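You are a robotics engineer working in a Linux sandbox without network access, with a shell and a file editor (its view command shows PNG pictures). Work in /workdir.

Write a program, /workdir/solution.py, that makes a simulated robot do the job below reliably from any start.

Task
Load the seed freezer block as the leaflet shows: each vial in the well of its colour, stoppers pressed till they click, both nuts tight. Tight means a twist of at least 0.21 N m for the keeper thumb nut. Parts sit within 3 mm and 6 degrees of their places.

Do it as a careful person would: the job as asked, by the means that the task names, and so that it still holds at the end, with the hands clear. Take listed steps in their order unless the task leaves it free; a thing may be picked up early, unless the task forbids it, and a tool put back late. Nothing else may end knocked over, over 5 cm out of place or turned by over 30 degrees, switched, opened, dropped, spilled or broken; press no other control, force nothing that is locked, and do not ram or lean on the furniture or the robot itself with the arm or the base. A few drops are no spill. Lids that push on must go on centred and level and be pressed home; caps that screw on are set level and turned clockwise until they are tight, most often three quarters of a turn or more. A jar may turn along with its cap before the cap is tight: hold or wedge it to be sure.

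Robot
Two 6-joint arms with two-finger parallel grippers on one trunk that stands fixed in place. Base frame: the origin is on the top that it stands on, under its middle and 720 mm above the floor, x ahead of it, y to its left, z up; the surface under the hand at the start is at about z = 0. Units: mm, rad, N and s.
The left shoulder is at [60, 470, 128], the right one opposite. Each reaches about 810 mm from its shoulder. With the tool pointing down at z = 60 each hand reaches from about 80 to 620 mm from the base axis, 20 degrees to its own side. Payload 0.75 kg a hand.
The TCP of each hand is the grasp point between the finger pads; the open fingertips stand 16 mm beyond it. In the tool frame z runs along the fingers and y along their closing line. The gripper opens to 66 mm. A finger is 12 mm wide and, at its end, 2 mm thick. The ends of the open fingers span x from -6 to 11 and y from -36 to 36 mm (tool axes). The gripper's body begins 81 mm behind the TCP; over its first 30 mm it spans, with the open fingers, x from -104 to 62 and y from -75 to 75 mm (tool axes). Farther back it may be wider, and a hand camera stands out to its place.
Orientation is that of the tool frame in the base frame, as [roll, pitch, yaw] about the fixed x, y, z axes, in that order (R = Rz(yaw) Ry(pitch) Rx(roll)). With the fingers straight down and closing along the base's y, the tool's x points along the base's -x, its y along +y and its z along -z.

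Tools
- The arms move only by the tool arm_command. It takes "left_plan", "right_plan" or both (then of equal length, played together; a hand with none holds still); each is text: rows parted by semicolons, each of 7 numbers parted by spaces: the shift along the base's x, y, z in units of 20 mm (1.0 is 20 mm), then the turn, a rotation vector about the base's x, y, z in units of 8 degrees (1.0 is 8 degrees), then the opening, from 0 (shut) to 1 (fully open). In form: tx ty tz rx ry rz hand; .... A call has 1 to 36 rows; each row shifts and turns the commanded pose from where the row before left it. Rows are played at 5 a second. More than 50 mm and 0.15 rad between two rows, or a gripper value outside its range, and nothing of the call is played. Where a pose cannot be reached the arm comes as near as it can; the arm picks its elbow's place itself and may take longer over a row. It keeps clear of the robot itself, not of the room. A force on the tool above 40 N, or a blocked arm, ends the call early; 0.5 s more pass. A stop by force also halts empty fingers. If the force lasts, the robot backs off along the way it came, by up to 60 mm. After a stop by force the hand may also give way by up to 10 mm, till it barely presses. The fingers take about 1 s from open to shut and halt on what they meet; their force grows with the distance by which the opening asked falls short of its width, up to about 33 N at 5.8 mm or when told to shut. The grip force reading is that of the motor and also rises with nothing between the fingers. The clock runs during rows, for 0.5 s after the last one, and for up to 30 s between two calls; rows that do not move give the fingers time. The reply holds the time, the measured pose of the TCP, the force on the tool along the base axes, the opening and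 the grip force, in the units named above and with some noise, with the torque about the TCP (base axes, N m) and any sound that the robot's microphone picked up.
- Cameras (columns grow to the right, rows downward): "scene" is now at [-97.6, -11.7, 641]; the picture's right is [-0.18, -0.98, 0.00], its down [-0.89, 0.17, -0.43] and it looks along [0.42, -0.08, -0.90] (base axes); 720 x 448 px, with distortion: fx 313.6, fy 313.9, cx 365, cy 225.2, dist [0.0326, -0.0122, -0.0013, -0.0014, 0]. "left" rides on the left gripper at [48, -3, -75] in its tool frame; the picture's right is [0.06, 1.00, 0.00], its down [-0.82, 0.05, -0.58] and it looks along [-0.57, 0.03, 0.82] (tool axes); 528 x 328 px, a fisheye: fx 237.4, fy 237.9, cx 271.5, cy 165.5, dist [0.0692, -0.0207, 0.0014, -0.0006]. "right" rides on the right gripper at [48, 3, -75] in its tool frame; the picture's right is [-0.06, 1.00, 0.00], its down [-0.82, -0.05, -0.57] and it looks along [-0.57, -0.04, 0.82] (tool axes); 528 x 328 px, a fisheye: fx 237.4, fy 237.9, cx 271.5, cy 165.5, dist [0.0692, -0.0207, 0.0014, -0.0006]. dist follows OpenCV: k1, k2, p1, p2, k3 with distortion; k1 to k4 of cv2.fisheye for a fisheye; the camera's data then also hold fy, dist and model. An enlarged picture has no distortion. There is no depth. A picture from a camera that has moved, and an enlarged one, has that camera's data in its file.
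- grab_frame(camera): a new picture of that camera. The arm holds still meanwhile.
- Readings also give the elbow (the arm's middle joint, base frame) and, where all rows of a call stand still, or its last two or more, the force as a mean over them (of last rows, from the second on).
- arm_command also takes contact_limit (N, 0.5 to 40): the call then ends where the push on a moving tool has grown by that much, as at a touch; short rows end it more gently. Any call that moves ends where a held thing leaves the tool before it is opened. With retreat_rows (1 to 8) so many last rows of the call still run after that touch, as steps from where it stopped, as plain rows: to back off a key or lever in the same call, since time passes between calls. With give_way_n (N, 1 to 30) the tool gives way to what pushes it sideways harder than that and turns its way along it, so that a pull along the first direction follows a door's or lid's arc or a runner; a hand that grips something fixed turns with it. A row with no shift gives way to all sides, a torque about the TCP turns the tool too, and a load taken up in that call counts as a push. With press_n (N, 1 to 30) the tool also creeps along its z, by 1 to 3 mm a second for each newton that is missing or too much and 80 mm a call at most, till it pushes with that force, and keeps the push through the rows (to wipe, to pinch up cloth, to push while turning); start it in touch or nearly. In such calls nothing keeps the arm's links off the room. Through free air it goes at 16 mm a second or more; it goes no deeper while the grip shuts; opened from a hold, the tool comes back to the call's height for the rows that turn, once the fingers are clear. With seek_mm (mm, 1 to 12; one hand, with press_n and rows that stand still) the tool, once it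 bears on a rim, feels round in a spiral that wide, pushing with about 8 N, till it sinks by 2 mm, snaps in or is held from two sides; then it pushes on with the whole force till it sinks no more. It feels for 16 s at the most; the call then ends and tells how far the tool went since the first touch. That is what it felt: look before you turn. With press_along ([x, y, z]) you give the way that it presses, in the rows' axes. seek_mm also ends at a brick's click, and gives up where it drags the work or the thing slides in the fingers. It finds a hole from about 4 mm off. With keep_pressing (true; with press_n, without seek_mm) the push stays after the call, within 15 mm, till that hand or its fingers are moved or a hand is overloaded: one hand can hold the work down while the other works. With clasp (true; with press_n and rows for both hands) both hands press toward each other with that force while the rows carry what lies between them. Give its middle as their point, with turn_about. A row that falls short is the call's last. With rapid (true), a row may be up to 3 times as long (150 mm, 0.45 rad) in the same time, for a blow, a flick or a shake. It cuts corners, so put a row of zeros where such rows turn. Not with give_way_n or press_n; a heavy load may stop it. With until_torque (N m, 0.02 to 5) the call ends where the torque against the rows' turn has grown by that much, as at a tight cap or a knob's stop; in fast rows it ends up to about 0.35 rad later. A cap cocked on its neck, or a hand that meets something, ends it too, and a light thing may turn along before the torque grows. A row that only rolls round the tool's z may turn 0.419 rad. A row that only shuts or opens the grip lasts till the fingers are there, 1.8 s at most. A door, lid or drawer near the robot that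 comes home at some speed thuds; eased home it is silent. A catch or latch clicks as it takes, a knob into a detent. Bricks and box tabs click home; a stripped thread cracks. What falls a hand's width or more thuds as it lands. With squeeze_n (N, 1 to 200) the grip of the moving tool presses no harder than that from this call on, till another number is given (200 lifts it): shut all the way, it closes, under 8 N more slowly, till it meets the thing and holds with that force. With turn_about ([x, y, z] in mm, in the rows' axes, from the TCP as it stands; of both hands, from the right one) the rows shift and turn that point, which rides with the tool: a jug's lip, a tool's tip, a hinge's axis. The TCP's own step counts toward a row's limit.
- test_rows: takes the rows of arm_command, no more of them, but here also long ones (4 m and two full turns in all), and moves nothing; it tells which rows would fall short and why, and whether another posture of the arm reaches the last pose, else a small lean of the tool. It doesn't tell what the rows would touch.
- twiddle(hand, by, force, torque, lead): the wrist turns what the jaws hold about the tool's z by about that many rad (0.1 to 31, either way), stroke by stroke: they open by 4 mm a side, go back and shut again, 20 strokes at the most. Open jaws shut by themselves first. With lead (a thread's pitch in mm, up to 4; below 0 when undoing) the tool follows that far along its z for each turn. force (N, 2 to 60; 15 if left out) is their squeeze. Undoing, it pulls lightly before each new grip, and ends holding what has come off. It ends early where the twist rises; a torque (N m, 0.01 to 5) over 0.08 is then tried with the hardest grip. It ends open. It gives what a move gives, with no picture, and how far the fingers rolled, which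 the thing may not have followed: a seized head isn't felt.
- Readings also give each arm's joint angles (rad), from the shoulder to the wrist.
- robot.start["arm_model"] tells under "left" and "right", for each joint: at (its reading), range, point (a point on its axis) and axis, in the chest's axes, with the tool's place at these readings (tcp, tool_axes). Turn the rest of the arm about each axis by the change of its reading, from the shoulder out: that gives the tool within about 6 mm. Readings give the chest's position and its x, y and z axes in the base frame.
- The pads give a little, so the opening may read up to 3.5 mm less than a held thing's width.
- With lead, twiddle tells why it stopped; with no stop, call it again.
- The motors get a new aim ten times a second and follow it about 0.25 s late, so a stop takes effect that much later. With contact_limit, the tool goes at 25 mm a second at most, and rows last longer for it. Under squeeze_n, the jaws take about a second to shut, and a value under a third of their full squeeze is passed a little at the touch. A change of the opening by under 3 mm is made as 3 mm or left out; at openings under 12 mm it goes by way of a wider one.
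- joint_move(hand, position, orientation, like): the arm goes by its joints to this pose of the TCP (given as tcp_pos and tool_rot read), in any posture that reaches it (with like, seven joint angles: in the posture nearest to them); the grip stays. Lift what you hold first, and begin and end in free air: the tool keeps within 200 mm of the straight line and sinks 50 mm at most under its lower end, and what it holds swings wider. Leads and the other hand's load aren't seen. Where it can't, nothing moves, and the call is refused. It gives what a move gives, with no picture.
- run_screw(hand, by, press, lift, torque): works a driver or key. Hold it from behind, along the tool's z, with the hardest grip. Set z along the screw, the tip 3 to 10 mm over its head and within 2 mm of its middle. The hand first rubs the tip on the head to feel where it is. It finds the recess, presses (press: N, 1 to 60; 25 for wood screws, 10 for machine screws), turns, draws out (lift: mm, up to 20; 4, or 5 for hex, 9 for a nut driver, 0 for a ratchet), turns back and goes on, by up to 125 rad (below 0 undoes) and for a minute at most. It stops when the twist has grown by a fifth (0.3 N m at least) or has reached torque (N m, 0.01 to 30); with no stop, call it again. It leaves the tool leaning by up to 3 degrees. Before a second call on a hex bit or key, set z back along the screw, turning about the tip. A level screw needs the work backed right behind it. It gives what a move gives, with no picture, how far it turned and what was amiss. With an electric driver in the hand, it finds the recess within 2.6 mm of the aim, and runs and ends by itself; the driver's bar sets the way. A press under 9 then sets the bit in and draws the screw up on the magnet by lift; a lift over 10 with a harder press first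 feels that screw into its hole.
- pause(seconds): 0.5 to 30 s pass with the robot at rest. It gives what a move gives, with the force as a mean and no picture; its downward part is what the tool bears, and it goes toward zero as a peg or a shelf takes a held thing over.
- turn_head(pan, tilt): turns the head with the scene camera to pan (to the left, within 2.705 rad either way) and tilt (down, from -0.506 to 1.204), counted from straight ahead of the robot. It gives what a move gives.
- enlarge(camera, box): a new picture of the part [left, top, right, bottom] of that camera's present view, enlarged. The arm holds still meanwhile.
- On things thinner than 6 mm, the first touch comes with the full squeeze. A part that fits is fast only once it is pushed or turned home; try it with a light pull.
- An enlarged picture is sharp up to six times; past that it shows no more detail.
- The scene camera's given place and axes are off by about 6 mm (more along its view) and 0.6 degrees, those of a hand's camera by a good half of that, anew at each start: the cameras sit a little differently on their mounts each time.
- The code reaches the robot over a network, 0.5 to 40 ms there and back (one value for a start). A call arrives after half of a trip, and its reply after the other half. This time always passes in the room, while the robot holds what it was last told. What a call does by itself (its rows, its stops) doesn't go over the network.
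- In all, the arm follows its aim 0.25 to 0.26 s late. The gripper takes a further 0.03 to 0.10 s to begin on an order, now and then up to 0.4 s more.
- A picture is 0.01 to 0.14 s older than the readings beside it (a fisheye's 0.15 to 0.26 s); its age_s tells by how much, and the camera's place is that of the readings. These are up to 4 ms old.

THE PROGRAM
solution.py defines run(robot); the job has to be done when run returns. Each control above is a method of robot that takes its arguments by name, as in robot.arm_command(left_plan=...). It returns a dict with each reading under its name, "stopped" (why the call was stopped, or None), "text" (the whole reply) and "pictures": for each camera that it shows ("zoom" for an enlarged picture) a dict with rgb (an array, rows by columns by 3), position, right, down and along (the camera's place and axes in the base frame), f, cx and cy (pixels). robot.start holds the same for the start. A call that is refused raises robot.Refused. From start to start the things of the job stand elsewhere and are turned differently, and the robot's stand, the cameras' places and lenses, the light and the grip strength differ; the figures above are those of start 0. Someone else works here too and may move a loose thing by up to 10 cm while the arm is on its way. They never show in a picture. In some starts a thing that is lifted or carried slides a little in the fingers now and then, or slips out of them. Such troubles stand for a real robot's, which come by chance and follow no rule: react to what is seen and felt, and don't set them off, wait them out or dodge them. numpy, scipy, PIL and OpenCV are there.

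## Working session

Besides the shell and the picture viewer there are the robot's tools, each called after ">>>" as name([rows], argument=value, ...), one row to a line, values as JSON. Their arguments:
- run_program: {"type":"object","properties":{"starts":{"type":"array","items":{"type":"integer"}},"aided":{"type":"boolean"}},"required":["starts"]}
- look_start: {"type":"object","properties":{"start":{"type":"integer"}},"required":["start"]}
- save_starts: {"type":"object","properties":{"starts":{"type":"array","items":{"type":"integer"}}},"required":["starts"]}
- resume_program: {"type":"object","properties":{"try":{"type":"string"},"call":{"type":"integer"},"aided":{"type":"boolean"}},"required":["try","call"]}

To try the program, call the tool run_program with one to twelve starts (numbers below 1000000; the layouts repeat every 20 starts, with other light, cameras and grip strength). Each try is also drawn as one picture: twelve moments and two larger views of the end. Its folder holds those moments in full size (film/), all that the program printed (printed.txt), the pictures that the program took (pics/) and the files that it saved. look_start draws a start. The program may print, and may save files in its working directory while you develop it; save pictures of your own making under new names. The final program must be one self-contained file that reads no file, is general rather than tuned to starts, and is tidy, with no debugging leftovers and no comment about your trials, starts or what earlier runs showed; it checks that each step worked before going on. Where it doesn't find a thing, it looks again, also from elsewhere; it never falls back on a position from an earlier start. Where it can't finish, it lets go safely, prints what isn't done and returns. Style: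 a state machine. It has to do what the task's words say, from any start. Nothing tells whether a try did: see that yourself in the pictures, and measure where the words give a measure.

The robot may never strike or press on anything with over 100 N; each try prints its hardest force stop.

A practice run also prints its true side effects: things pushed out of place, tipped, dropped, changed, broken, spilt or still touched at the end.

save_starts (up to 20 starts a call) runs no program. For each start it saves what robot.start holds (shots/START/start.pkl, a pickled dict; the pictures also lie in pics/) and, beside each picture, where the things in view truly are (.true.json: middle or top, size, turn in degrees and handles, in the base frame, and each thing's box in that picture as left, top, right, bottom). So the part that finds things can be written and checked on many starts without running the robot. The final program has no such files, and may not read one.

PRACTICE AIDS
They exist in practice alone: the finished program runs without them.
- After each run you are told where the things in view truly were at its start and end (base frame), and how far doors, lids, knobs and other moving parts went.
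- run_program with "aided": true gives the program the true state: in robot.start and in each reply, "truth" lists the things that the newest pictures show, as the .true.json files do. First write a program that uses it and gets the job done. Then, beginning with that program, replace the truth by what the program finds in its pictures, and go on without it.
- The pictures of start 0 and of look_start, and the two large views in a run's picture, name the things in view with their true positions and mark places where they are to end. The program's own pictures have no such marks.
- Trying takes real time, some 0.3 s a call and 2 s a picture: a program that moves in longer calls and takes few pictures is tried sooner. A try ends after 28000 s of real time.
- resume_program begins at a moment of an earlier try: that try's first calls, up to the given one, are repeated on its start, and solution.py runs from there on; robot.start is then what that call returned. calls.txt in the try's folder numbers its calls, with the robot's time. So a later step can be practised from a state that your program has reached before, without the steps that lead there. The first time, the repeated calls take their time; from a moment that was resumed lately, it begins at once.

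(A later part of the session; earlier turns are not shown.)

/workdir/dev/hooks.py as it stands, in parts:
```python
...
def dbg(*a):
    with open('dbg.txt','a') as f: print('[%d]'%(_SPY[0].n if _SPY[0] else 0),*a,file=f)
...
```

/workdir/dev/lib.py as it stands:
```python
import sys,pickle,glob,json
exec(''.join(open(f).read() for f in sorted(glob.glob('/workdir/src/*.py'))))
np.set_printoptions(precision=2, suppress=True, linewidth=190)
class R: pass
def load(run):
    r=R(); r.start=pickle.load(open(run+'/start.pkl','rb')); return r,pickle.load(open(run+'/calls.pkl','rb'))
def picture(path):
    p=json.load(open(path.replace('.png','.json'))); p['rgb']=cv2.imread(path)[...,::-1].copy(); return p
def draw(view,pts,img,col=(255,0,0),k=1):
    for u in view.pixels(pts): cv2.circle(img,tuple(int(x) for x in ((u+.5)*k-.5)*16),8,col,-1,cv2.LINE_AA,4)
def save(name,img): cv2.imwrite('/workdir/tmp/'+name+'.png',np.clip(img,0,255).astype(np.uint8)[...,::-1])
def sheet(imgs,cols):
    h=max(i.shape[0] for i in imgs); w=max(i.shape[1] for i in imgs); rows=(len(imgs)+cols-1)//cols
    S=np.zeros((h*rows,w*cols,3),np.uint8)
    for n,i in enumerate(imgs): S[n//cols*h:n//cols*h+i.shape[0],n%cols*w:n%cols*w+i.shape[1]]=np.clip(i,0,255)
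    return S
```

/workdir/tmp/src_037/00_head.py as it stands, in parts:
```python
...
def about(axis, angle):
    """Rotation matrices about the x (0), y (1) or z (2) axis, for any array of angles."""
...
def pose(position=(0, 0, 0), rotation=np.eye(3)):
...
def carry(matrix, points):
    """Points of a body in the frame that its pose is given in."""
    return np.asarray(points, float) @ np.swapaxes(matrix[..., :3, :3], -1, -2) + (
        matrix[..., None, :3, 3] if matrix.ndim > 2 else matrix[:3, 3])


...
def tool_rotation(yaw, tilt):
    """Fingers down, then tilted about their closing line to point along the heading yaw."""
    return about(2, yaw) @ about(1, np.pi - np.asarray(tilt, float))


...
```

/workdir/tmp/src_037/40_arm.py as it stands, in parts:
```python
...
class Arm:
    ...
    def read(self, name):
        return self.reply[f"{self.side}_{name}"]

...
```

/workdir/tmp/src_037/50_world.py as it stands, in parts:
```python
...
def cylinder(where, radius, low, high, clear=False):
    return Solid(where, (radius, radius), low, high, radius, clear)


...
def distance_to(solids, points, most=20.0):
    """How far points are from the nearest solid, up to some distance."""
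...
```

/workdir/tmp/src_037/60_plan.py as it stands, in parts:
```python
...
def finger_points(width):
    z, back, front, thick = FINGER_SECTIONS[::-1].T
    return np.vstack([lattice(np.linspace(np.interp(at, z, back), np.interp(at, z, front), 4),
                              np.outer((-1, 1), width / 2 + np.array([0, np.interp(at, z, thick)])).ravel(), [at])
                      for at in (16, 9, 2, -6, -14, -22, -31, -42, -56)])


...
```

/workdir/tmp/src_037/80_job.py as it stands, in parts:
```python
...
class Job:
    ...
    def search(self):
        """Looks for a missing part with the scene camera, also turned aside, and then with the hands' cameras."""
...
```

```bash
cd /workdir && cut -c1-330 runs/038_start50/dbg.txt | head -60
```

```text
[1] 1.7 18 0 0 37 | right hand would fall short: row 12, 13, 14, 15, 16, 17, 18, 19, 20, 21, 22, 23, 24, 25, 26, 27, 28, 29, 30, 31, 32, 33 (row 12: the arm would meet the robot's body; short by 3.0 mm and 0.0 rad; no clear posture reaches the last pose from here)
[2] 1.7 18 0 0 66 | right hand would fall short: row 12, 13, 14, 15, 16, 17, 18, 19, 20, 21, 22, 23, 24, 25, 26, 27, 28, 29, 30, 31, 32, 33 (row 12: the arm would meet the robot's body; short by 3.0 mm and 0.0 rad; no clear posture reaches the last pose from here)
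[3] 1.7 18 0 1.57 37 | right hand would fall short: row 3, 4, 5, 6, 7, 8, 9, 10, 11, 12, 13, 14, 15, 16, 17, 18, 19, 20, 21, 22, 23, 24, 25, 26, 27, 28, 29, 30, 31, 32, 33 (row 3: the arm would meet the robot's body; short by 14.0 mm and 0.0 rad; no clear posture reaches the last pose from here)
[4] 1.7 18 0 3.0 37 | right hand would fall short: row 7, 8, 9, 10, 11, 12, 13, 14, 15, 16, 17, 18, 19, 20, 21, 22, 23, 24, 25, 26, 27, 28, 29, 30, 31, 32, 33 (row 7: the arm would meet the robot's body; short by 5.0 mm and 0.0 rad; no clear posture reaches the last pose from here)
[5] 1.7 18 -0.3 0 37 | right hand would fall short: row 20, 21, 22, 23, 24, 25, 26, 27, 28, 29, 30, 31, 32, 33 (row 20: the arm would meet the robot's body; short by 3.0 mm and 0.0 rad; no clear posture reaches the last pose from here)
[6] 1.7 18 -0.3 0 66 | right hand would fall short: row 20, 21, 22, 23, 24, 25, 26, 27, 28, 29, 30, 31, 32, 33 (row 20: the arm would meet the robot's body; short by 3.0 mm and 0.0 rad; no clear posture reaches the last pose from here)
[7] 1.7 18 -0.3 1.57 37 | right hand would fall short: row 4, 5, 6, 7, 8, 9, 10, 11, 12, 13, 14, 15, 16, 17, 18, 19, 20, 21, 22, 23, 24, 25, 26, 27, 28, 29, 30, 31, 32, 33 (row 4: the arm would meet the robot's body; short by 8.0 mm and 0.0 rad; no clear posture reaches the last pose from here)
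[8] 1.7 18 -0.3 3.0 37 | right hand would fall short: row 19, 20, 21, 22, 23, 24, 25, 26, 27, 28, 29, 30, 31, 32, 33 (row 19: the arm would meet the robot's body; short by 4.0 mm and 0.0 rad; no clear posture reaches the last pose from here)
[9] 1.7 18 -0.62 0 37 | right hand would fall short: row 22, 23, 24, 25, 26, 27, 28, 29, 30, 31, 32, 33 (row 22: the arm would meet the robot's body; short by 5.0 mm and 0.0 rad; no clear posture reaches the last pose from here)
[10] 1.7 18 -0.62 0 66 | right hand would fall short: row 22, 23, 24, 25, 26, 27, 28, 29, 30, 31, 32, 33 (row 22: the arm would meet the robot's body; short by 5.0 mm and 0.0 rad; no clear posture reaches the last pose from here)
[11] 1.7 18 -0.62 1.57 37 | right hand would fall short: row 6, 7, 8, 9, 10, 11, 12, 13, 14, 15, 16, 17, 18, 19, 20, 21, 22, 23, 24, 25, 26, 27, 28, 29, 30, 31, 32, 33 (row 6: the arm would meet the robot's body; short by 4.0 mm and 0.0 rad; no clear posture reaches the last pose from here)
[12] 1.7 18 -0.62 3.0 37 | right hand would fall short: row 21, 22, 23, 24, 25, 26, 27, 28, 29, 30, 31, 32, 33 (row 21: the arm would meet the robot's body; short by 4.0 mm and 0.0 rad; no clear posture reaches the last pose from here)
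[13] 1.7 18 -0.9 0 37 | right hand would fall short: row 22, 23, 24, 25, 26, 27, 28, 29, 30, 31, 32, 33 (row 22: the arm would meet the robot's body; short by 4.0 mm and 0.0 rad; no clear posture reaches the last pose from here)
[14] 1.7 18 -0.9 0 66 | right hand would fall short: row 22, 23, 24, 25, 26, 27, 28, 29, 30, 31, 32, 33 (row 22: the arm would meet the robot's body; short by 4.0 mm and 0.0 rad; no clear posture reaches the last pose from here)
[15] 1.7 18 -0.9 1.57 37 | right hand would fall short: row 7, 8, 9, 10, 11, 12, 13, 14, 15, 16, 17, 18, 19, 20, 21, 22, 23, 24, 25, 26, 27, 28, 29, 30, 31, 32, 33 (row 7: the arm would meet the robot's body; short by 5.0 mm and 0.0 rad; no clear posture reaches the last pose from here)
[16] 1.7 18 -0.9 3.0 37 | right hand would fall short: row 21, 22, 23, 24, 25, 26, 27, 28, 29, 30, 31, 32, 33 (row 21: the arm would meet the robot's body; short by 3.0 mm and 0.0 rad; no clear posture reaches the last pose from here)
[17] 1.7 50 0 0 37 | right hand would fall short: row 17, 18, 19, 20, 21, 22, 23, 24, 25, 26, 27, 28, 29, 30, 31, 32, 33 (row 17: the arm would meet the robot's body; short by 4.0 mm and 0.0 rad; no clear posture reaches the last pose from here)
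[18] 1.7 50 -0.3 0 37 | right hand would fall short: row 19, 20, 21, 22, 23, 24, 25, 26, 27, 28, 29, 30, 31, 32, 33 (row 19: the arm would meet the robot's body; short by 4.0 mm and 0.0 rad; no clear posture reaches the last pose from here)
[19] 1.7 50 -0.62 0 37 | right hand would fall short: row 17, 18, 19, 20, 21, 22, 23, 24, 25, 26, 27, 28, 29, 30, 31, 32, 33 (row 17: the arm would meet the robot's body; short by 4.0 mm and 0.0 rad; no clear posture reaches the last pose from here)
[20] 1.7 50 -0.9 0 37 | right hand would fall short: row 16, 17, 18, 19, 20, 21, 22, 23, 24, 25, 26, 27, 28, 29, 30, 31, 32, 33 (row 16: the arm would meet the robot's body; short by 3.0 mm and 0.0 rad; no clear posture reaches the last pose from here)
[21] 1.7 95 0 0 37 | right hand would fall short: row 21, 22, 23, 24, 25, 26, 27, 28, 29, 30, 31, 32, 33 (row 21: the arm would meet the robot's body; short by 5.0 mm and 0.0 rad; no clear posture reaches the last pose from here)
[22] 1.7 95 -0.3 0 37 | right hand would fall short: row 19, 20, 21, 22, 23, 24, 25, 26, 27, 28, 29, 30, 31, 32, 33 (row 19: the arm would meet the robot's body; short by 4.0 mm and 0.0 rad; no clear posture reaches the last pose from here)
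[23] 1.7 95 -0.62 0 37 | right hand would fall short: row 21, 22, 23, 24, 25, 26, 27, 28, 29, 30, 31, 32, 33 (row 21: the arm would meet the robot's body; short by 4.0 mm and 0.0 rad; no clear posture reaches the last pose from here; it does with the tool turned by [-0.524, -0.07, 0.0] rad about the base axes)
[24] 1.7 95 -0.9 0 37 | right hand would fall short: row 21, 22, 23, 24, 25, 26, 27, 28, 29, 30, 31, 32, 33 (row 21: the arm would meet the robot's body; short by 4.0 mm and 0.0 rad; no clear posture reaches the last pose from here; it does with the tool turned by [-0.262, -0.035, 0.0] rad about the base axes)
[25] 1.7 110 0 0 37 | every row is in reach
[26] 1.7 110 -0.3 0 37 | every row is in reach
[27] 1.7 110 -0.62 0 37 | every row is in reach
[28] 1.7 110 -0.9 0 37 | every row is in reach
[29] 0.0 18 0 0 37 | right hand would fall short: row 12, 13, 14, 15, 16, 17, 18, 19, 20, 21, 22, 23, 24, 25, 26, 27, 28, 29, 30, 31, 32, 33 (row 12: the arm would meet the robot's body; short by 4.0 mm and 0.0 rad; no clear posture reaches the last pose from here)
[30] 0.0 18 0 0 66 | right hand would fall short: row 12, 13, 14, 15, 16, 17, 18, 19, 20, 21, 22, 23, 24, 25, 26, 27, 28, 29, 30, 31, 32, 33 (row 12: the arm would meet the robot's body; short by 4.0 mm and 0.0 rad; no clear posture reaches the last pose from here)
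[31] 0.0 18 0 1.57 37 | right hand would fall short: row 3, 4, 5, 6, 7, 8, 9, 10, 11, 12, 13, 14, 15, 16, 17, 18, 19, 20, 21, 22, 23, 24, 25, 26, 27, 28, 29, 30, 31, 32, 33 (row 3: the arm would meet the robot's body; short by 13.0 mm and 0.0 rad; no clear posture reaches the last pose from here)
[32] 0.0 18 0 3.0 37 | right hand would fall short: row 8, 9, 10, 11, 12, 13, 14, 15, 16, 17, 18, 19, 20, 21, 22, 23, 24, 25, 26, 27, 28, 29, 30, 31, 32, 33 (row 8: the arm would meet the robot's body; short by 5.0 mm and 0.0 rad; no clear posture reaches the last pose from here)
[33] 0.0 18 -0.3 0 37 | right hand would fall short: row 20, 21, 22, 23, 24, 25, 26, 27, 28, 29, 30, 31, 32, 33 (row 20: the arm would meet the robot's body; short by 4.0 mm and 0.0 rad; no clear posture reaches the last pose from here)
[34] 0.0 18 -0.3 0 66 | right hand would fall short: row 20, 21, 22, 23, 24, 25, 26, 27, 28, 29, 30, 31, 32, 33 (row 20: the arm would meet the robot's body; short by 4.0 mm and 0.0 rad; no clear posture reaches the last pose from here)
[35] 0.0 18 -0.3 1.57 37 | right hand would fall short: row 4, 5, 6, 7, 8, 9, 10, 11, 12, 13, 14, 15, 16, 17, 18, 19, 20, 21, 22, 23, 24, 25, 26, 27, 28, 29, 30, 31, 32, 33 (row 4: the arm would meet the robot's body; short by 6.0 mm and 0.0 rad; no clear posture reaches the last pose from here)
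[36] 0.0 18 -0.3 3.0 37 | right hand would fall short: row 19, 20, 21, 22, 23, 24, 25, 26, 27, 28, 29, 30, 31, 32, 33 (row 19: the arm would meet the robot's body; short by 3.0 mm and 0.0 rad; no clear posture reaches the last pose from here)
[37] 0.0 18 -0.62 0 37 | right hand would fall short: row 21, 22, 23, 24, 25, 26, 27, 28, 29, 30, 31, 32, 33 (row 21: the arm would meet the robot's body; short by 3.0 mm and 0.0 rad; no clear posture reaches the last pose from here)
[38] 0.0 18 -0.62 0 66 | right hand would fall short: row 21, 22, 23, 24, 25, 26, 27, 28, 29, 30, 31, 32, 33 (row 21: the arm would meet the robot's body; short by 3.0 mm and 0.0 rad; no clear posture reaches the last pose from here)
[39] 0.0 18 -0.62 1.57 37 | right hand would fall short: row 8, 9, 10, 11, 12, 13, 14, 15, 16, 17, 18, 19, 20, 21, 22, 23, 24, 25, 26, 27, 28, 29, 30, 31, 32, 33 (row 8: the arm would meet the robot's body; short by 4.0 mm and 0.0 rad; no clear posture reaches the last pose from here)
[40] 0.0 18 -0.62 3.0 37 | right hand would fall short: row 21, 22, 23, 24, 25, 26, 27, 28, 29, 30, 31, 32, 33 (row 21: the arm would meet the robot's body; short by 3.0 mm and 0.0 rad; no clear posture reaches the last pose from here)
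[41] 0.0 18 -0.9 0 37 | right hand would fall short: row 22, 23, 24, 25, 26, 27, 28, 29, 30, 31, 32, 33 (row 22: the arm would meet the robot's body; short by 4.0 mm and 0.0 rad; no clear posture reaches the last pose from here)
[42] 0.0 18 -0.9 0 66 | right hand would fall short: row 22, 23, 24, 25, 26, 27, 28, 29, 30, 31, 32, 33 (row 22: the arm would meet the robot's body; short by 4.0 mm and 0.0 rad; no clear posture reaches the last pose from here)
[43] 0.0 18 -0.9 1.57 37 | right hand would fall short: row 9, 10, 11, 12, 13, 14, 15, 16, 17, 18, 19, 20, 21, 22, 23, 24, 25, 26, 27, 28, 29, 30, 31, 32, 33 (row 9: the arm would meet the robot's body; short by 3.0 mm and 0.0 rad; no clear posture reaches the last pose from here)
[44] 0.0 18 -0.9 3.0 37 | right hand would fall short: row 22, 23, 24, 25, 26, 27, 28, 29, 30, 31, 32, 33 (row 22: the arm would meet the robot's body; short by 4.0 mm and 0.0 rad; no clear posture reaches the last pose from here)
[45] 0.0 50 0 0 37 | right hand would fall short: row 17, 18, 19, 20, 21, 22, 23, 24, 25, 26, 27, 28, 29, 30, 31, 32, 33 (row 17: the arm would meet the robot's body; short by 4.0 mm and 0.0 rad; no clear posture reaches the last pose from here)
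[46] 0.0 50 -0.3 0 37 | right hand would fall short: row 18, 19, 20, 21, 22, 23, 24, 25, 26, 27, 28, 29, 30, 31, 32, 33 (row 18: the arm would meet the robot's body; short by 3.0 mm and 0.0 rad; no clear posture reaches the last pose from here)
[47] 0.0 50 -0.62 0 37 | right hand would fall short: row 17, 18, 19, 20, 21, 22, 23, 24, 25, 26, 27, 28, 29, 30, 31, 32, 33 (row 17: the arm would meet the robot's body; short by 4.0 mm and 0.0 rad; no clear posture reaches the last pose from here)
[48] 0.0 50 -0.9 0 37 | right hand would fall short: row 16, 17, 18, 19, 20, 21, 22, 23, 24, 25, 26, 27, 28, 29, 30, 31, 32, 33 (row 16: the arm would meet the robot's body; short by 4.0 mm and 0.0 rad; no clear posture reaches the last pose from here)
[49] 0.0 95 0 0 37 | right hand would fall short: row 21, 22, 23, 24, 25, 26, 27, 28, 29, 30, 31, 32, 33 (row 21: the arm would meet the robot's body; short by 4.0 mm and 0.0 rad; no clear posture reaches the last pose from here)
[50] 0.0 95 -0.3 0 37 | right hand would fall short: row 22, 23, 24, 25, 26, 27, 28, 29, 30, 31, 32, 33 (row 22: the arm would meet the robot's body; short by 3.0 mm and 0.0 rad; no clear posture reaches the last pose from here; it does with the tool turned by [0.0, 0.524, 0.0] rad about the base axes)
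[51] 0.0 95 -0.62 0 37 | right hand would fall short: row 23, 24, 25, 26, 27, 28, 29, 30, 31, 32, 33 (row 23: the arm would meet the robot's body; short by 4.0 mm and 0.0 rad; no clear posture reaches the last pose from here; it does with the tool turned by [0.0, 0.262, 0.0] rad about the base axes)
[52] 0.0 95 -0.9 0 37 | every row is in reach
[53] 0.0 110 0 0 37 | every row is in reach
[54] 0.0 110 -0.3 0 37 | every row is in reach
[55] 0.0 110 -0.62 0 37 | every row is in reach
[56] 0.0 110 -0.9 0 37 | every row is in reach
```

```bash
cd /workdir && for r in 43 49 50 55; do echo "--- $r"; n=$(grep -n TROUBLE runs/037_start$r/dbg.txt | head -1 | cut -d: -f1); sed -n "$((n-9)),$((n+7))p" runs/037_start$r/dbg.txt | cut -c1-220; done; cat dev/summ.py; python3 dev/summ.py runs/037_* | cut -c1-250
```

```text
--- 43
[403] == release the red vial's stopper t=516 cpu 30 real 648
[405] == check the red vial's stopper t=518 cpu 30 real 650
[406]   find stopper off [-0.31 -0.1   0.3   0.  ] at [327.75  44.85  64.8 ] 0.95 159 truth [328.  47.  74.] 0 
[406] == choose the blue vial's stopper t=518 cpu 30 real 651
[406]   plan right 1.0 tilt 0.15 [ 206.84 -330.74    9.81] 
[406] == approach the blue vial's stopper t=518 cpu 30 real 651
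[409]   scan 6 -> 6  
[409] == grasp the blue vial's stopper t=524 cpu 30 real 655
[411]   find stopper off [-0.76 12.63  0.   -0.  ] at [ 205.26 -318.9    -0.13] 0.01 1 truth [ 169. -283.   10.] 0 NONE
[411] TROUBLE the stopper isn't where it was
[411] == recover the blue vial's stopper t=527 cpu 31 real 658
[424]   scan 5 -> 6 stopper[ 149. -257.] NEW e3 
[424] == choose the blue vial's stopper t=533 cpu 33 real 670
[424]   plan right 1.0 tilt 0.15 [ 148.67 -256.69    9.48] 
[424] == approach the blue vial's stopper t=533 cpu 33 real 671
[426]   scan 6 -> 6  
[426] == grasp the blue vial's stopper t=540 cpu 33 real 674
--- 49
[381] == release the red vial's stopper t=481 cpu 29 real 621
[383] == check the red vial's stopper t=484 cpu 29 real 623
[384]   find stopper off [-0.61 -1.07 -0.26  0.  ] at [330.17 153.74  64.24] 0.95 152 truth [335. 153.  74.] 0 
[384] == choose the blue vial's stopper t=484 cpu 29 real 624
[386]   plan right 3.7 tilt 0.52 [530.88 -80.86   9.62] 
[386] == approach the blue vial's stopper t=490 cpu 29 real 627
[388]   scan 6 -> 6  
[388] == grasp the blue vial's stopper t=494 cpu 30 real 630
[390]   find stopper off [-10.1    4.35  -0.59  -0.  ] at [521.22 -76.61  -0.37] 0.15 25 truth [483. -86.  10.] 0 NONE
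[390] TROUBLE the stopper isn't where it was
[390] == recover the blue vial's stopper t=496 cpu 30 real 632
[404]   scan 5 -> 6 stopper[463. -88.] NEW e7 
[404] == choose the blue vial's stopper t=506 cpu 32 real 645
[404]   plan right 3.7 tilt 0.52 [463.4  -87.78   9.54] 
[404] == approach the blue vial's stopper t=506 cpu 32 real 645
[406]   scan 6 -> 6  
[406] == grasp the blue vial's stopper t=512 cpu 32 real 650
--- 50
[288] == release the green vial t=410 cpu 24 real 501
[290] == check the green vial t=413 cpu 25 real 504
[291]   find green vial off [ 0.02 -0.38  0.32 -0.  ] at [435.15  30.76  10.32] 0.74 93 truth [429.  32.  41.] 0 
[291] == choose the purple vial's stopper t=413 cpu 25 real 505
[293]   plan right 0.8 tilt 0.00 [ 286.68 -171.02    9.69] 
[293] == approach the purple vial's stopper t=420 cpu 25 real 510
[295]   scan 10 -> 10  
[295] == grasp the purple vial's stopper t=424 cpu 25 real 513
[297]   find stopper off [0. 0. 0. 0.] at [ 287.8  -170.24   -0.03] 0.00 0 truth [ 318. -128.   10.] 0 NONE
[297] TROUBLE the stopper isn't where it was
[297] == recover the purple vial's stopper t=426 cpu 25 real 515
[310]   scan 9 -> 10 stopper[ 322. -128.] NEW e4 
[310] == choose the purple vial's stopper t=434 cpu 28 real 528
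[310]   plan right 1.0 tilt 0.00 [ 322.09 -128.24    9.53] 
[310] == approach the purple vial's stopper t=434 cpu 28 real 528
[312]   scan 10 -> 10  
[312] == grasp the purple vial's stopper t=443 cpu 28 real 534
--- 55
[705]   find nut off [-1.42  0.94 -0.32 -0.  ] at [490.08 -23.66  94.43] 0.94 131  
[707]   settled [ 0.4  -0.47  0.86] q [ 0.69  0.85  0.9   0.47  0.96 -1.  ]
[708]   find nut off [-0.08  0.41  0.13  0.  ] at [490.07 -23.24  94.56] 0.98 136  
[709] == turn_nut the second nut t=1026 cpu 45 real 1210
[710]   push -1.0 12 miss [ 1.47 -1.79  0.18] load [491.71 -24.96  94.49] F [-11.7, -23.4, -1.8] tq -0.05 q6 1.18 
[710] == regrip the second nut t=1030 cpu 45 real 1218
[714]   find nut off [-1.69  1.02 -0.29 -0.  ] at [490.23 -23.65  94.21] 0.93 129  
[720]   settled [-0.2  -0.59 -4.65] q [ 0.69  0.85  0.91  0.47  0.95 -0.99]
[721]   find nut off [-0.23 -0.15  0.5  -0.  ] at [489.98 -23.75  94.7 ] 0.99 138  
[721] TROUBLE the fingers don't get round the nut
[721] == recover the second nut t=1044 cpu 46 real 1229
[724] == check the second nut t=1050 cpu 46 real 1232
[725]   find nut off [-1.2   0.7   4.62  0.  ] at [490.52 -24.24  94.12] 0.93 130  
[725] == regrip the second nut t=1050 cpu 46 real 1233
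[728]   find nut off [ 0.5  -0.73  0.54 -0.  ] at [491.01 -24.97  94.67] 0.98 137  
[733]   settled [-0.76  0.54 -1.19] q [-0.97  0.91  0.84  0.52  0.85 -0.82]
[734]   find nut off [-0.06  0.32  0.41 -0.  ] at [490.95 -24.65  95.08] 0.99 138  
import sys,re,pickle,numpy as np
for run in sys.argv[1:]:
    T=open(run+'/dbg.txt').read().splitlines(); out=[]
    st=[l for l in T if ' == ' in l]
    print(run.split('/')[-1],st[-1][:80])
    cur=''
    for i,l in enumerate(T):
        if ' == ' in l: cur=l.split(' == ')[1].split(' t=')[0]
        if 'TROUBLE' in l or 'Error' in l or ('STOPPED' in l and 'torque' not in l) or 'GONE' in l or 'SPOT' in l: print('    ',cur,'|',l[:150])
        m=re.search(r'load \w+ chg \[([^\]]*)\]',l)
        if m:
            c=np.array(m.group(1).split(),float)
            if np.abs(c[:3]).max()>3 or np.abs(c[3:]).max()>4: print('    ',cur,'|',l[:150])
    txt='\n'.join(T)
    segs=re.split(r'\n(?=\[\d+\] == )',txt); ins=[(s.count('settled'),s.split(' == ')[1].split(' t=')[0]) for s in segs if '== insert' in s[:30]]
    print('     pecks',[(n,w[11:]) for n,w in ins if n>1],'presses',[s.count('  press ') for s in segs if '== press' in s[:30]],'strokes',txt.count('== turn_nut'),'twists',[re.findall(r'tq (\S+)',s)[-2:] for s in segs if '== tighten' in s[:30]])
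037_start41 [744] == finish  t=1184 cpu 46 real 1533
     pecks [] presses [2, 0, 2, 0, 3, 2, 3] strokes 16 twists [['0.43', '0.49'], ['0.39', '0.45']]
037_start42 [948] == finish  t=1365 cpu 53 real 1656
     carry the yellow vial | [235]   load vial chg [ 0.79  0.45 -4.73  0.71 -0.92] grip pt [-1.4  -0.02 11.54] lean 0.6 z 123.4 0.83 70 w 22.6
     grasp the purple vial's stopper | [287]   load stopper chg [ 3.01 -0.06 -0.95 -0.43 -6.89] grip pt [ 1.51  0.04 10.03] lean 6.4 z 120.9 0.77 134 w 22.9
     insert the purple vial's stopper | [299]   load stopper chg [-1.8  -0.13  1.14 -0.19  5.94] grip pt [ 2.39 -0.2   7.9 ] lean 5.7 z 65.1 0.90 145 w 23.9
     choose the keeper plate | [546]   plan right 3.1 tilt 0.00 [ 480.59 -216.02   10.85] SPOT [174. -36.]
     insert the first nut | [626]   load nut chg [-0.95  0.08  0.26  0.53  4.54] grip pt [ 2.13 -0.08  8.41] lean 5.0 z 106.5 0.99 138 w 26.7
     pecks [(3, "orange vial's stopper"), (3, "blue vial's stopper"), (2, 'first nut')] presses [1, 2, 0, 1, 2, 1, 0] strokes 25 twists [['0.39', '0.44'], ['0.45', '0.45']]
037_start43 [753] == finish  t=1194 cpu 49 real 1474
     grasp the blue vial's stopper | [411] TROUBLE the stopper isn't where it was
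     pecks [] presses [0, 2, 2, 0, 3, 0, 1] strokes 16 twists [['0.40', '0.40'], ['0.40', '0.41']]
037_start44 [934] == finish  t=1457 cpu 57 real 1708
     insert the orange vial's stopper | [326]   load stopper chg [-3.6  -0.37  3.33 -0.04  3.05] grip pt [ 3.58 -0.2   8.12] lean 2.3 z 65.6 0.98 158 w 24.0
     choose the keeper plate | [498]   plan left 14.0 tilt 0.52 [550.41  50.3    7.42] SPOT [198. -12.]
     choose the keeper plate | [519]   plan right 5.5 tilt 0.42 [ 560.42 -352.41   10.95] SPOT [126. 156.]
     pecks [] presses [3, 2, 0, 0, 0, 2, 1] strokes 30 twists [['0.35', '0.39'], ['0.41', '0.45']]
037_start45 [825] == finish  t=1284 cpu 50 real 1563
     insert the purple vial | [76]   load vial chg [-4.21 -0.11  0.23 -0.2   5.96] grip pt [ 1.74 -0.2   5.49] lean 4.4 z 19.2 0.81 112 w 22.4
     insert the orange vial's stopper | [359]   load stopper chg [-6.17  0.13  5.43 -0.29  3.97] grip pt [4.   0.06 5.17] lean 3.4 z 69.2 0.67 108 w 23.9
     insert the orange vial's stopper | [371]   load stopper chg [ 0.54 -0.02 -0.69  0.27  5.64] grip pt [1.9  0.14 6.53] lean 4.8 z 64.8 0.94 148 w 23.9
     choose the second nut | [694]   plan left 3.4 tilt 0.15 [497.22 131.52   7.42] SPOT [198. -12.]
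     pecks [(2, 'cartridge'), (2, "orange vial's stopper"), (2, "pink vial's stopper")] presses [3, 0, 2, 0, 3, 3, 0] strokes 16 twists [['0.41', '0.40'], ['0.41', '0.42']]
037_start49 [800] == finish  t=1236 cpu 50 real 1528
     grasp the blue vial's stopper | [390] TROUBLE the stopper isn't where it was
     pecks [] presses [0, 0, 0, 0, 3, 0, 1] strokes 20 twists [['0.44', '0.47'], ['0.39', '0.39']]
037_start50 [620] == give_up the green vial's stopper t=796 cpu 66 real 915
     choose the red vial | [161]   plan left 3.2 tilt 0.00 [ 96.28 268.27  30.91] SPOT [198.  12.]
     insert the green vial | [288]   load vial chg [-3.94  0.8  -8.39  0.43 11.75] grip pt [ 0.42  0.26 15.71] lean 11.7 z 0.7 0.57 58 w 22.4
     grasp the purple vial's stopper | [297] TROUBLE the stopper isn't where it was
     grasp the pink vial's stopper | [376]   load stopper chg [ 3.9   0.05 -3.07  0.11 -3.07] grip pt [ 0.34  0.02 11.47] lean 2.9 z 119.8 0.74 125 w 22.9
     insert the pink vial's stopper | [389]   load stopper chg [-3.3  -0.15  3.24 -0.51  3.03] grip pt [2.9  0.   7.48] lean 2.1 z 66.2 0.97 158 w 24.0
     grasp the green vial's stopper | [487] TROUBLE the right arm has fallen short
     choose the green vial's stopper | [500]   plan right 13.2 tilt -0.30 [  47.51 -344.57    9.51] SPOT [150. -12.]
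     grasp the green vial's stopper | [503] TROUBLE the right arm has fallen short
     grasp the green vial's stopper | [521] STOPPED arm_command stopped in row 1 (right hand): the arm was blocked (arm near the robot's body); the commanded pose is now the measured one
     grasp the green vial's stopper | [521] TROUBLE the right arm was stopped by a force
     choose the green vial's stopper | [534]   plan right 21.1 tilt -0.30 [  47.46 -344.65    9.51] SPOT [150. -12.]
     grasp the green vial's stopper | [537] TROUBLE the right arm has fallen short
     grasp the green vial's stopper | [553] STOPPED arm_command stopped in row 6 (right hand): the arm was blocked (arm near the robot's body); the commanded pose is now the measured one
     grasp the green vial's stopper | [553] TROUBLE the right arm was stopped by a force
     recover the green vial's stopper | [554] TROUBLE the right arm has fallen short
     choose the green vial's stopper | [567]   plan right 29.0 tilt -0.30 [  47.53 -344.66    9.5 ] SPOT [150. -12.]
     grasp the green vial's stopper | [570] TROUBLE the right arm has fallen short
     grasp the green vial's stopper | [586] TROUBLE the right arm has fallen short
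     choose the green vial's stopper | [599]   plan right 36.9 tilt -0.30 [  47.49 -344.65    9.51] SPOT [150. -12.]
     grasp the green vial's stopper | [602] TROUBLE the right arm has fallen short
     grasp the green vial's stopper | [620] TROUBLE the right arm has fallen short
     pecks [] presses [1, 1, 2, 2, 2, 0] strokes 0 twists []
037_start52 [720] == give_up the purple vial's stopper t=798 cpu 61 real 1156
     insert the purple vial's stopper | [321]   load stopper chg [ 2.22  0.26  2.68  0.22 -5.09] grip pt [ 2.53 -0.02  8.78] lean 4.3 z 84.9 0.85 148 w 25.8
     insert the purple vial's stopper | [441] TROUBLE the stopper doesn't go in
     recover the purple vial's stopper | [455]   scan 10 -> 9  GONE nut[533. 149.]
     insert the purple vial's stopper | [574]   load stopper chg [-0.66 -0.13  0.32 -0.32  6.08] grip pt [-0.48 -0.06 -1.37] lean 5.9 z 92.5 0.86 140 w 25.6
     insert the purple vial's stopper | [591] TROUBLE the stopper doesn't go in
     recover the purple vial's stopper | [608] STOPPED arm_command stopped in row 3 (left hand): the force on the tool passed its limit at 53 N (the readings are from after the stop); the com
     recover the purple vial's stopper | [608] TROUBLE the left arm was stopped by a force
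     recover the purple vial's stopper | [624] STOPPED arm_command stopped in row 5 (left hand): the force on the tool passed its limit at 54 N (the readings are from after the stop); the com
     recover the purple vial's stopper | [624] TROUBLE the left arm was stopped by a force
     recover the purple vial's stopper | [640] STOPPED arm_command stopped in row 4 (left hand): the force on the tool passed its limit at 49 N (the readings are from after the stop); the com
     recover the purple vial's stopper | [640] TROUBLE the left arm was stopped by a force
     recover the purple vial's stopper | [656] STOPPED arm_command stopped in row 3 (left hand): the force on the tool passed its limit at 55 N (the readings are from after the stop); the com
     recover the purple vial's stopper | [656] TROUBLE the left arm was stopped by a force
     recover the purple vial's stopper | [672] STOPPED arm_command stopped in row 4 (left hand): the force on the tool passed its limit at 51 N (the readings are from after the stop); the com
     recover the purple vial's stopper | [672] TROUBLE the left arm was stopped by a force
     recover the purple vial's stopper | [688] STOPPED arm_command stopped in row 4 (left hand): the force on the tool passed its limit at 51 N (the readings are from after the stop); the com
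     recover the purple vial's stopper | [688] TROUBLE the left arm was stopped by a force
     recover the purple vial's stopper | [704] STOPPED arm_command stopped in row 3 (left hand): the force on the tool passed its limit at 60 N (the readings are from after the stop); the com
     recover the purple vial's stopper | [704] TROUBLE the left arm was stopped by a force
     recover the purple vial's stopper | [720] STOPPED arm_command stopped in row 5 (left hand): the force on the tool passed its limit at 49 N (the readings are from after the stop); the com
     recover the purple vial's stopper | [720] TROUBLE the left arm was stopped by a force
     give_up the purple vial's stopper | [725] STOPPED arm_command stopped in row 3 (left hand): the force on the tool passed its limit at 54 N (the readings are from after the stop); the com
     pecks [(2, 'red vial'), (12, "purple vial's stopper"), (12, "purple vial's stopper")] presses [] strokes 0 twists []
037_start53 [815] == finish  t=1268 cpu 48 real 1534
     pecks [(2, 'yellow vial')] presses [3, 2, 2, 3, 3, 3, 1] strokes 16 twists [['0.43', '0.46'], ['0.40', '0.40']]
037_start54 [909] == finish  t=1341 cpu 52 real 1623
     pecks [(2, 'blue vial')] presses [3, 1, 3, 1, 2, 1, 3] strokes 30 twists [['0.47', '0.43'], ['0.43', '0.37']]
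037_start55 [1053] == finish  t=1565 cpu 59 real 1779
     choose the green vial | [249]   plan left 4.6 tilt 0.00 [476.96 325.19  30.92] SPOT [150. -12.]
     insert the yellow vial's stopper | [470]   load stopper chg [-3.12  0.16  3.13  0.03  2.86] grip pt [1.9  0.09 7.08] lean 2.7 z 66.2 0.95 155 w 23.9
     regrip the second nut | [721] TROUBLE the fingers don't get round the nut
     pecks [] presses [2, 0, 0, 0, 2, 3, 2] strokes 39 twists [['0.38', '0.46'], ['0.32', '0.39']]
037_start56 [753] == finish  t=1227 cpu 48 real 1498
     approach the pink vial | [108]   scan 16 -> 15 yellow vial[441. 347.] d6 e6 GONE stopper[ 535. -379.]
     pecks [] presses [0, 2, 0, 2, 0, 3, 2] strokes 16 twists [['0.44', '0.45'], ['0.46', '0.42']]
```

```bash
cd /workdir && cat dev/t19.py | head -30; python3 dev/t19.py runs/037_start55 right 711 721 2>&1 | cut -c1-220
```

```text
exec(open('/workdir/dev/lib.py').read())
def replay(run,side):
    r,L=load(run); a=Arm(r,side); C=a.kin.tool(a.aim); out=[]
    for n,name,k,rep in L:
        p=k.get(side+'_plan')
        if not p: continue
        rows=np.array([[float(x) for x in row.split()] for row in p.split(';')])
        for row in rows: C=pose(C[:3,3]+20*row[:3],turn(np.radians(8*row[3:6]))@C[:3,:3])
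        a.reply=rep
        if rep['stopped']: C=a.reading()
        q=a.motors(); qc=a.kin.joints(C)
        out.append((n,q,qc,a.motor_torques(),(qc-a.command(q,0))*STIFFNESS,a.friction(q),a.reading(),C,rep,rows))
    return a,out
if __name__=='__main__':
    a,o=replay(sys.argv[1],sys.argv[2])
    for n,q,qc,mt,sp,fr,T,C,rep,rows in o:
        if int(sys.argv[3])<=n<=int(sys.argv[4]): print(n,'z %.1f cmd %.1f'%(T[2,3],C[2,3]),'read',mt[:5],'spring',sp[:5],'fr',fr[1:3],'w',rep[a.side+'_grip_width'])
711 z 112.2 cmd 109.5 read [ 0.59  2.68 -1.3   0.09  0.37] spring [ 0.18  5.01 -0.04  0.11  0.55] fr [2.71 1.3 ] w 38.8
712 z 139.5 cmd 161.3 read [ 0.4  -3.37 -0.86  0.1   0.38] spring [ 0.14 -1.03  0.4   0.27  0.73] fr [2.69 1.3 ] w 38.8
713 z 142.5 cmd 162.7 read [-0.56 -3.25  1.23  0.1   0.37] spring [ 0.13 -4.32 10.88 -0.34 -2.97] fr [2.62 1.3 ] w 38.8
715 z 118.4 cmd 112.9 read [-0.11  3.02  1.74 -0.01 -0.11] spring [ 1.33  3.18  6.57 -0.84 -3.44] fr [2.61 1.3 ] w 38.8
716 z 113.2 cmd 111.1 read [ 0.53  2.94 -1.69 -0.09 -0.42] spring [ 1.67  3.75  3.26 -0.9  -3.33] fr [2.61 1.3 ] w 38.8
717 z 112.4 cmd 110.8 read [-0.29  2.72 -1.93 -0.12 -0.27] spring [ 1.24  3.94  1.94 -0.91 -2.12] fr [2.62 1.3 ] w 38.8
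718 z 113.5 cmd 111.5 read [ 0.01  2.92 -1.62 -0.07  0.38] spring [ 0.69  3.04  4.84 -0.78 -2.79] fr [2.62 1.3 ] w 38.8
719 z 113.4 cmd 127.9 read [-0.31 -2.04  0.13  0.09 -0.14] spring [ 0.82 -2.47  9.58 -0.78 -3.86] fr [2.62 1.3 ] w 38.8
720 z 108.7 cmd 127.6 read [ 0.26 -2.58  1.34  0.13 -0.38] spring [ 1.6  -3.05  8.1  -1.02 -3.44] fr [2.62 1.3 ] w 38.8
```

```bash
cd /workdir && cat dev/sub.py && cat > dev/t26.py <<'E'
exec(open('/workdir/dev/lib.py').read())
import re
D=[]
for l in open('/workdir/runs/038_start50/dbg.txt'):
    m=re.match(r'\[\d+\] (\S+) (\S+) (\S+) (\S+) (\S+) \| (.*)',l); h,z,t,roll,w=map(float,m.groups()[:5])
    s=re.search(r'\(row (\d+):.*short by (\S+) mm',l)
    lim=None if not s else np.r_[0,0,200,160,np.arange(150,90,-2.)][int(s.group(1))]+float(s.group(2))
    if w==37: D.append((h,z,t,roll,lim))
def limit(z,t,roll,R_,lo,hi):
    rs=np.arange(190,91,-1.); T=pose(np.column_stack([rs,0*rs,0*rs+z]),tool_rotation(0,t)@about(2,roll))
    d=distance_to([cylinder(pose(),R_,lo,hi)],carry(T,finger_points(66)),40).min(1)
    return rs[np.argmax(d<0)] if (d<0).any() else None
for R_,lo,hi in((115,20,92),(117,22,92),(117,24,92),(116,20,96)):
    print(R_,lo,hi,[(int(z),t,roll,lim,limit(z,t,roll,R_,lo,hi)) for h,z,t,roll,lim in D if h>1])
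E
python3 dev/t26.py | sed 's/np.float64//g'
```

```text
def sub(f,a,b,n=1):
    f='/workdir/'+f; s=open(f).read(); assert s.count(a)>=1,(f,a); open(f,'w').write(s.replace(a,b) if n==0 else s.replace(a,b,n))
def between(f,a,b,new):
    f='/workdir/'+f; s=open(f).read(); i=s.index(a); j=s.index(b,i+1) if b else len(s); open(f,'w').write(s[:i]+new+s[j:])
115 20 92 [(18, 0.0, 0.0, (137.0), (132.0)), (18, 0.0, 1.57, (174.0), (174.0)), (18, 0.0, 3.0, (149.0), (133.0)), (18, -0.3, 0.0, (121.0), (121.0)), (18, -0.3, 1.57, (158.0), (159.0)), (18, -0.3, 3.0, (124.0), (122.0)), (18, -0.62, 0.0, (119.0), (121.0)), (18, -0.62, 1.57, (150.0), (153.0)), (18, -0.62, 3.0, (120.0), (121.0)), (18, -0.9, 0.0, (118.0), (123.0)), (18, -0.9, 1.57, (149.0), (149.0)), (18, -0.9, 3.0, (119.0), (123.0)), (50, 0.0, 0.0, (128.0), (129.0)), (50, -0.3, 0.0, (124.0), (123.0)), (50, -0.62, 0.0, (128.0), (126.0)), (50, -0.9, 0.0, (129.0), (128.0)), (95, 0.0, 0.0, (121.0), (120.0)), (95, -0.3, 0.0, (124.0), (123.0)), (95, -0.62, 0.0, (120.0), (126.0)), (95, -0.9, 0.0, (120.0), (125.0)), (110, 0.0, 0.0, None, None), (110, -0.3, 0.0, None, None), (110, -0.62, 0.0, None, None), (110, -0.9, 0.0, None, None)]
117 22 92 [(18, 0.0, 0.0, (137.0), (134.0)), (18, 0.0, 1.57, (174.0), (176.0)), (18, 0.0, 3.0, (149.0), (135.0)), (18, -0.3, 0.0, (121.0), (123.0)), (18, -0.3, 1.57, (158.0), (161.0)), (18, -0.3, 3.0, (124.0), (124.0)), (18, -0.62, 0.0, (119.0), (123.0)), (18, -0.62, 1.57, (150.0), (155.0)), (18, -0.62, 3.0, (120.0), (123.0)), (18, -0.9, 0.0, (118.0), (121.0)), (18, -0.9, 1.57, (149.0), (151.0)), (18, -0.9, 3.0, (119.0), (121.0)), (50, 0.0, 0.0, (128.0), (131.0)), (50, -0.3, 0.0, (124.0), (125.0)), (50, -0.62, 0.0, (128.0), (128.0)), (50, -0.9, 0.0, (129.0), (130.0)), (95, 0.0, 0.0, (121.0), (122.0)), (95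, -0.3, 0.0, (124.0), (125.0)), (95, -0.62, 0.0, (120.0), (128.0)), (95, -0.9, 0.0, (120.0), (127.0)), (110, 0.0, 0.0, None, None), (110, -0.3, 0.0, None, None), (110, -0.62, 0.0, None, None), (110, -0.9, 0.0, None, None)]
117 24 92 [(18, 0.0, 0.0, (137.0), (134.0)), (18, 0.0, 1.57, (174.0), (176.0)), (18, 0.0, 3.0, (149.0), (135.0)), (18, -0.3, 0.0, (121.0), (123.0)), (18, -0.3, 1.57, (158.0), (161.0)), (18, -0.3, 3.0, (124.0), (124.0)), (18, -0.62, 0.0, (119.0), (120.0)), (18, -0.62, 1.57, (150.0), (155.0)), (18, -0.62, 3.0, (120.0), (121.0)), (18, -0.9, 0.0, (118.0), (121.0)), (18, -0.9, 1.57, (149.0), (151.0)), (18, -0.9, 3.0, (119.0), (121.0)), (50, 0.0, 0.0, (128.0), (131.0)), (50, -0.3, 0.0, (124.0), (125.0)), (50, -0.62, 0.0, (128.0), (128.0)), (50, -0.9, 0.0, (129.0), (130.0)), (95, 0.0, 0.0, (121.0), (122.0)), (95, -0.3, 0.0, (124.0), (125.0)), (95, -0.62, 0.0, (120.0), (128.0)), (95, -0.9, 0.0, (120.0), (127.0)), (110, 0.0, 0.0, None, None), (110, -0.3, 0.0, None, None), (110, -0.62, 0.0, None, None), (110, -0.9, 0.0, None, None)]
116 20 96 [(18, 0.0, 0.0, (137.0), (133.0)), (18, 0.0, 1.57, (174.0), (175.0)), (18, 0.0, 3.0, (149.0), (134.0)), (18, -0.3, 0.0, (121.0), (122.0)), (18, -0.3, 1.57, (158.0), (160.0)), (18, -0.3, 3.0, (124.0), (123.0)), (18, -0.62, 0.0, (119.0), (122.0)), (18, -0.62, 1.57, (150.0), (154.0)), (18, -0.62, 3.0, (120.0), (122.0)), (18, -0.9, 0.0, (118.0), (124.0)), (18, -0.9, 1.57, (149.0), (150.0)), (18, -0.9, 3.0, (119.0), (124.0)), (50, 0.0, 0.0, (128.0), (133.0)), (50, -0.3, 0.0, (124.0), (124.0)), (50, -0.62, 0.0, (128.0), (127.0)), (50, -0.9, 0.0, (129.0), (129.0)), (95, 0.0, 0.0, (121.0), (123.0)), (95, -0.3, 0.0, (124.0), (124.0)), (95, -0.62, 0.0, (120.0), (127.0)), (95, -0.9, 0.0, (120.0), (129.0)), (110, 0.0, 0.0, None, (120.0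)), (110, -0.3, 0.0, None, (116.0)), (110, -0.62, 0.0, None, (117.0)), (110, -0.9, 0.0, None, None)]
```

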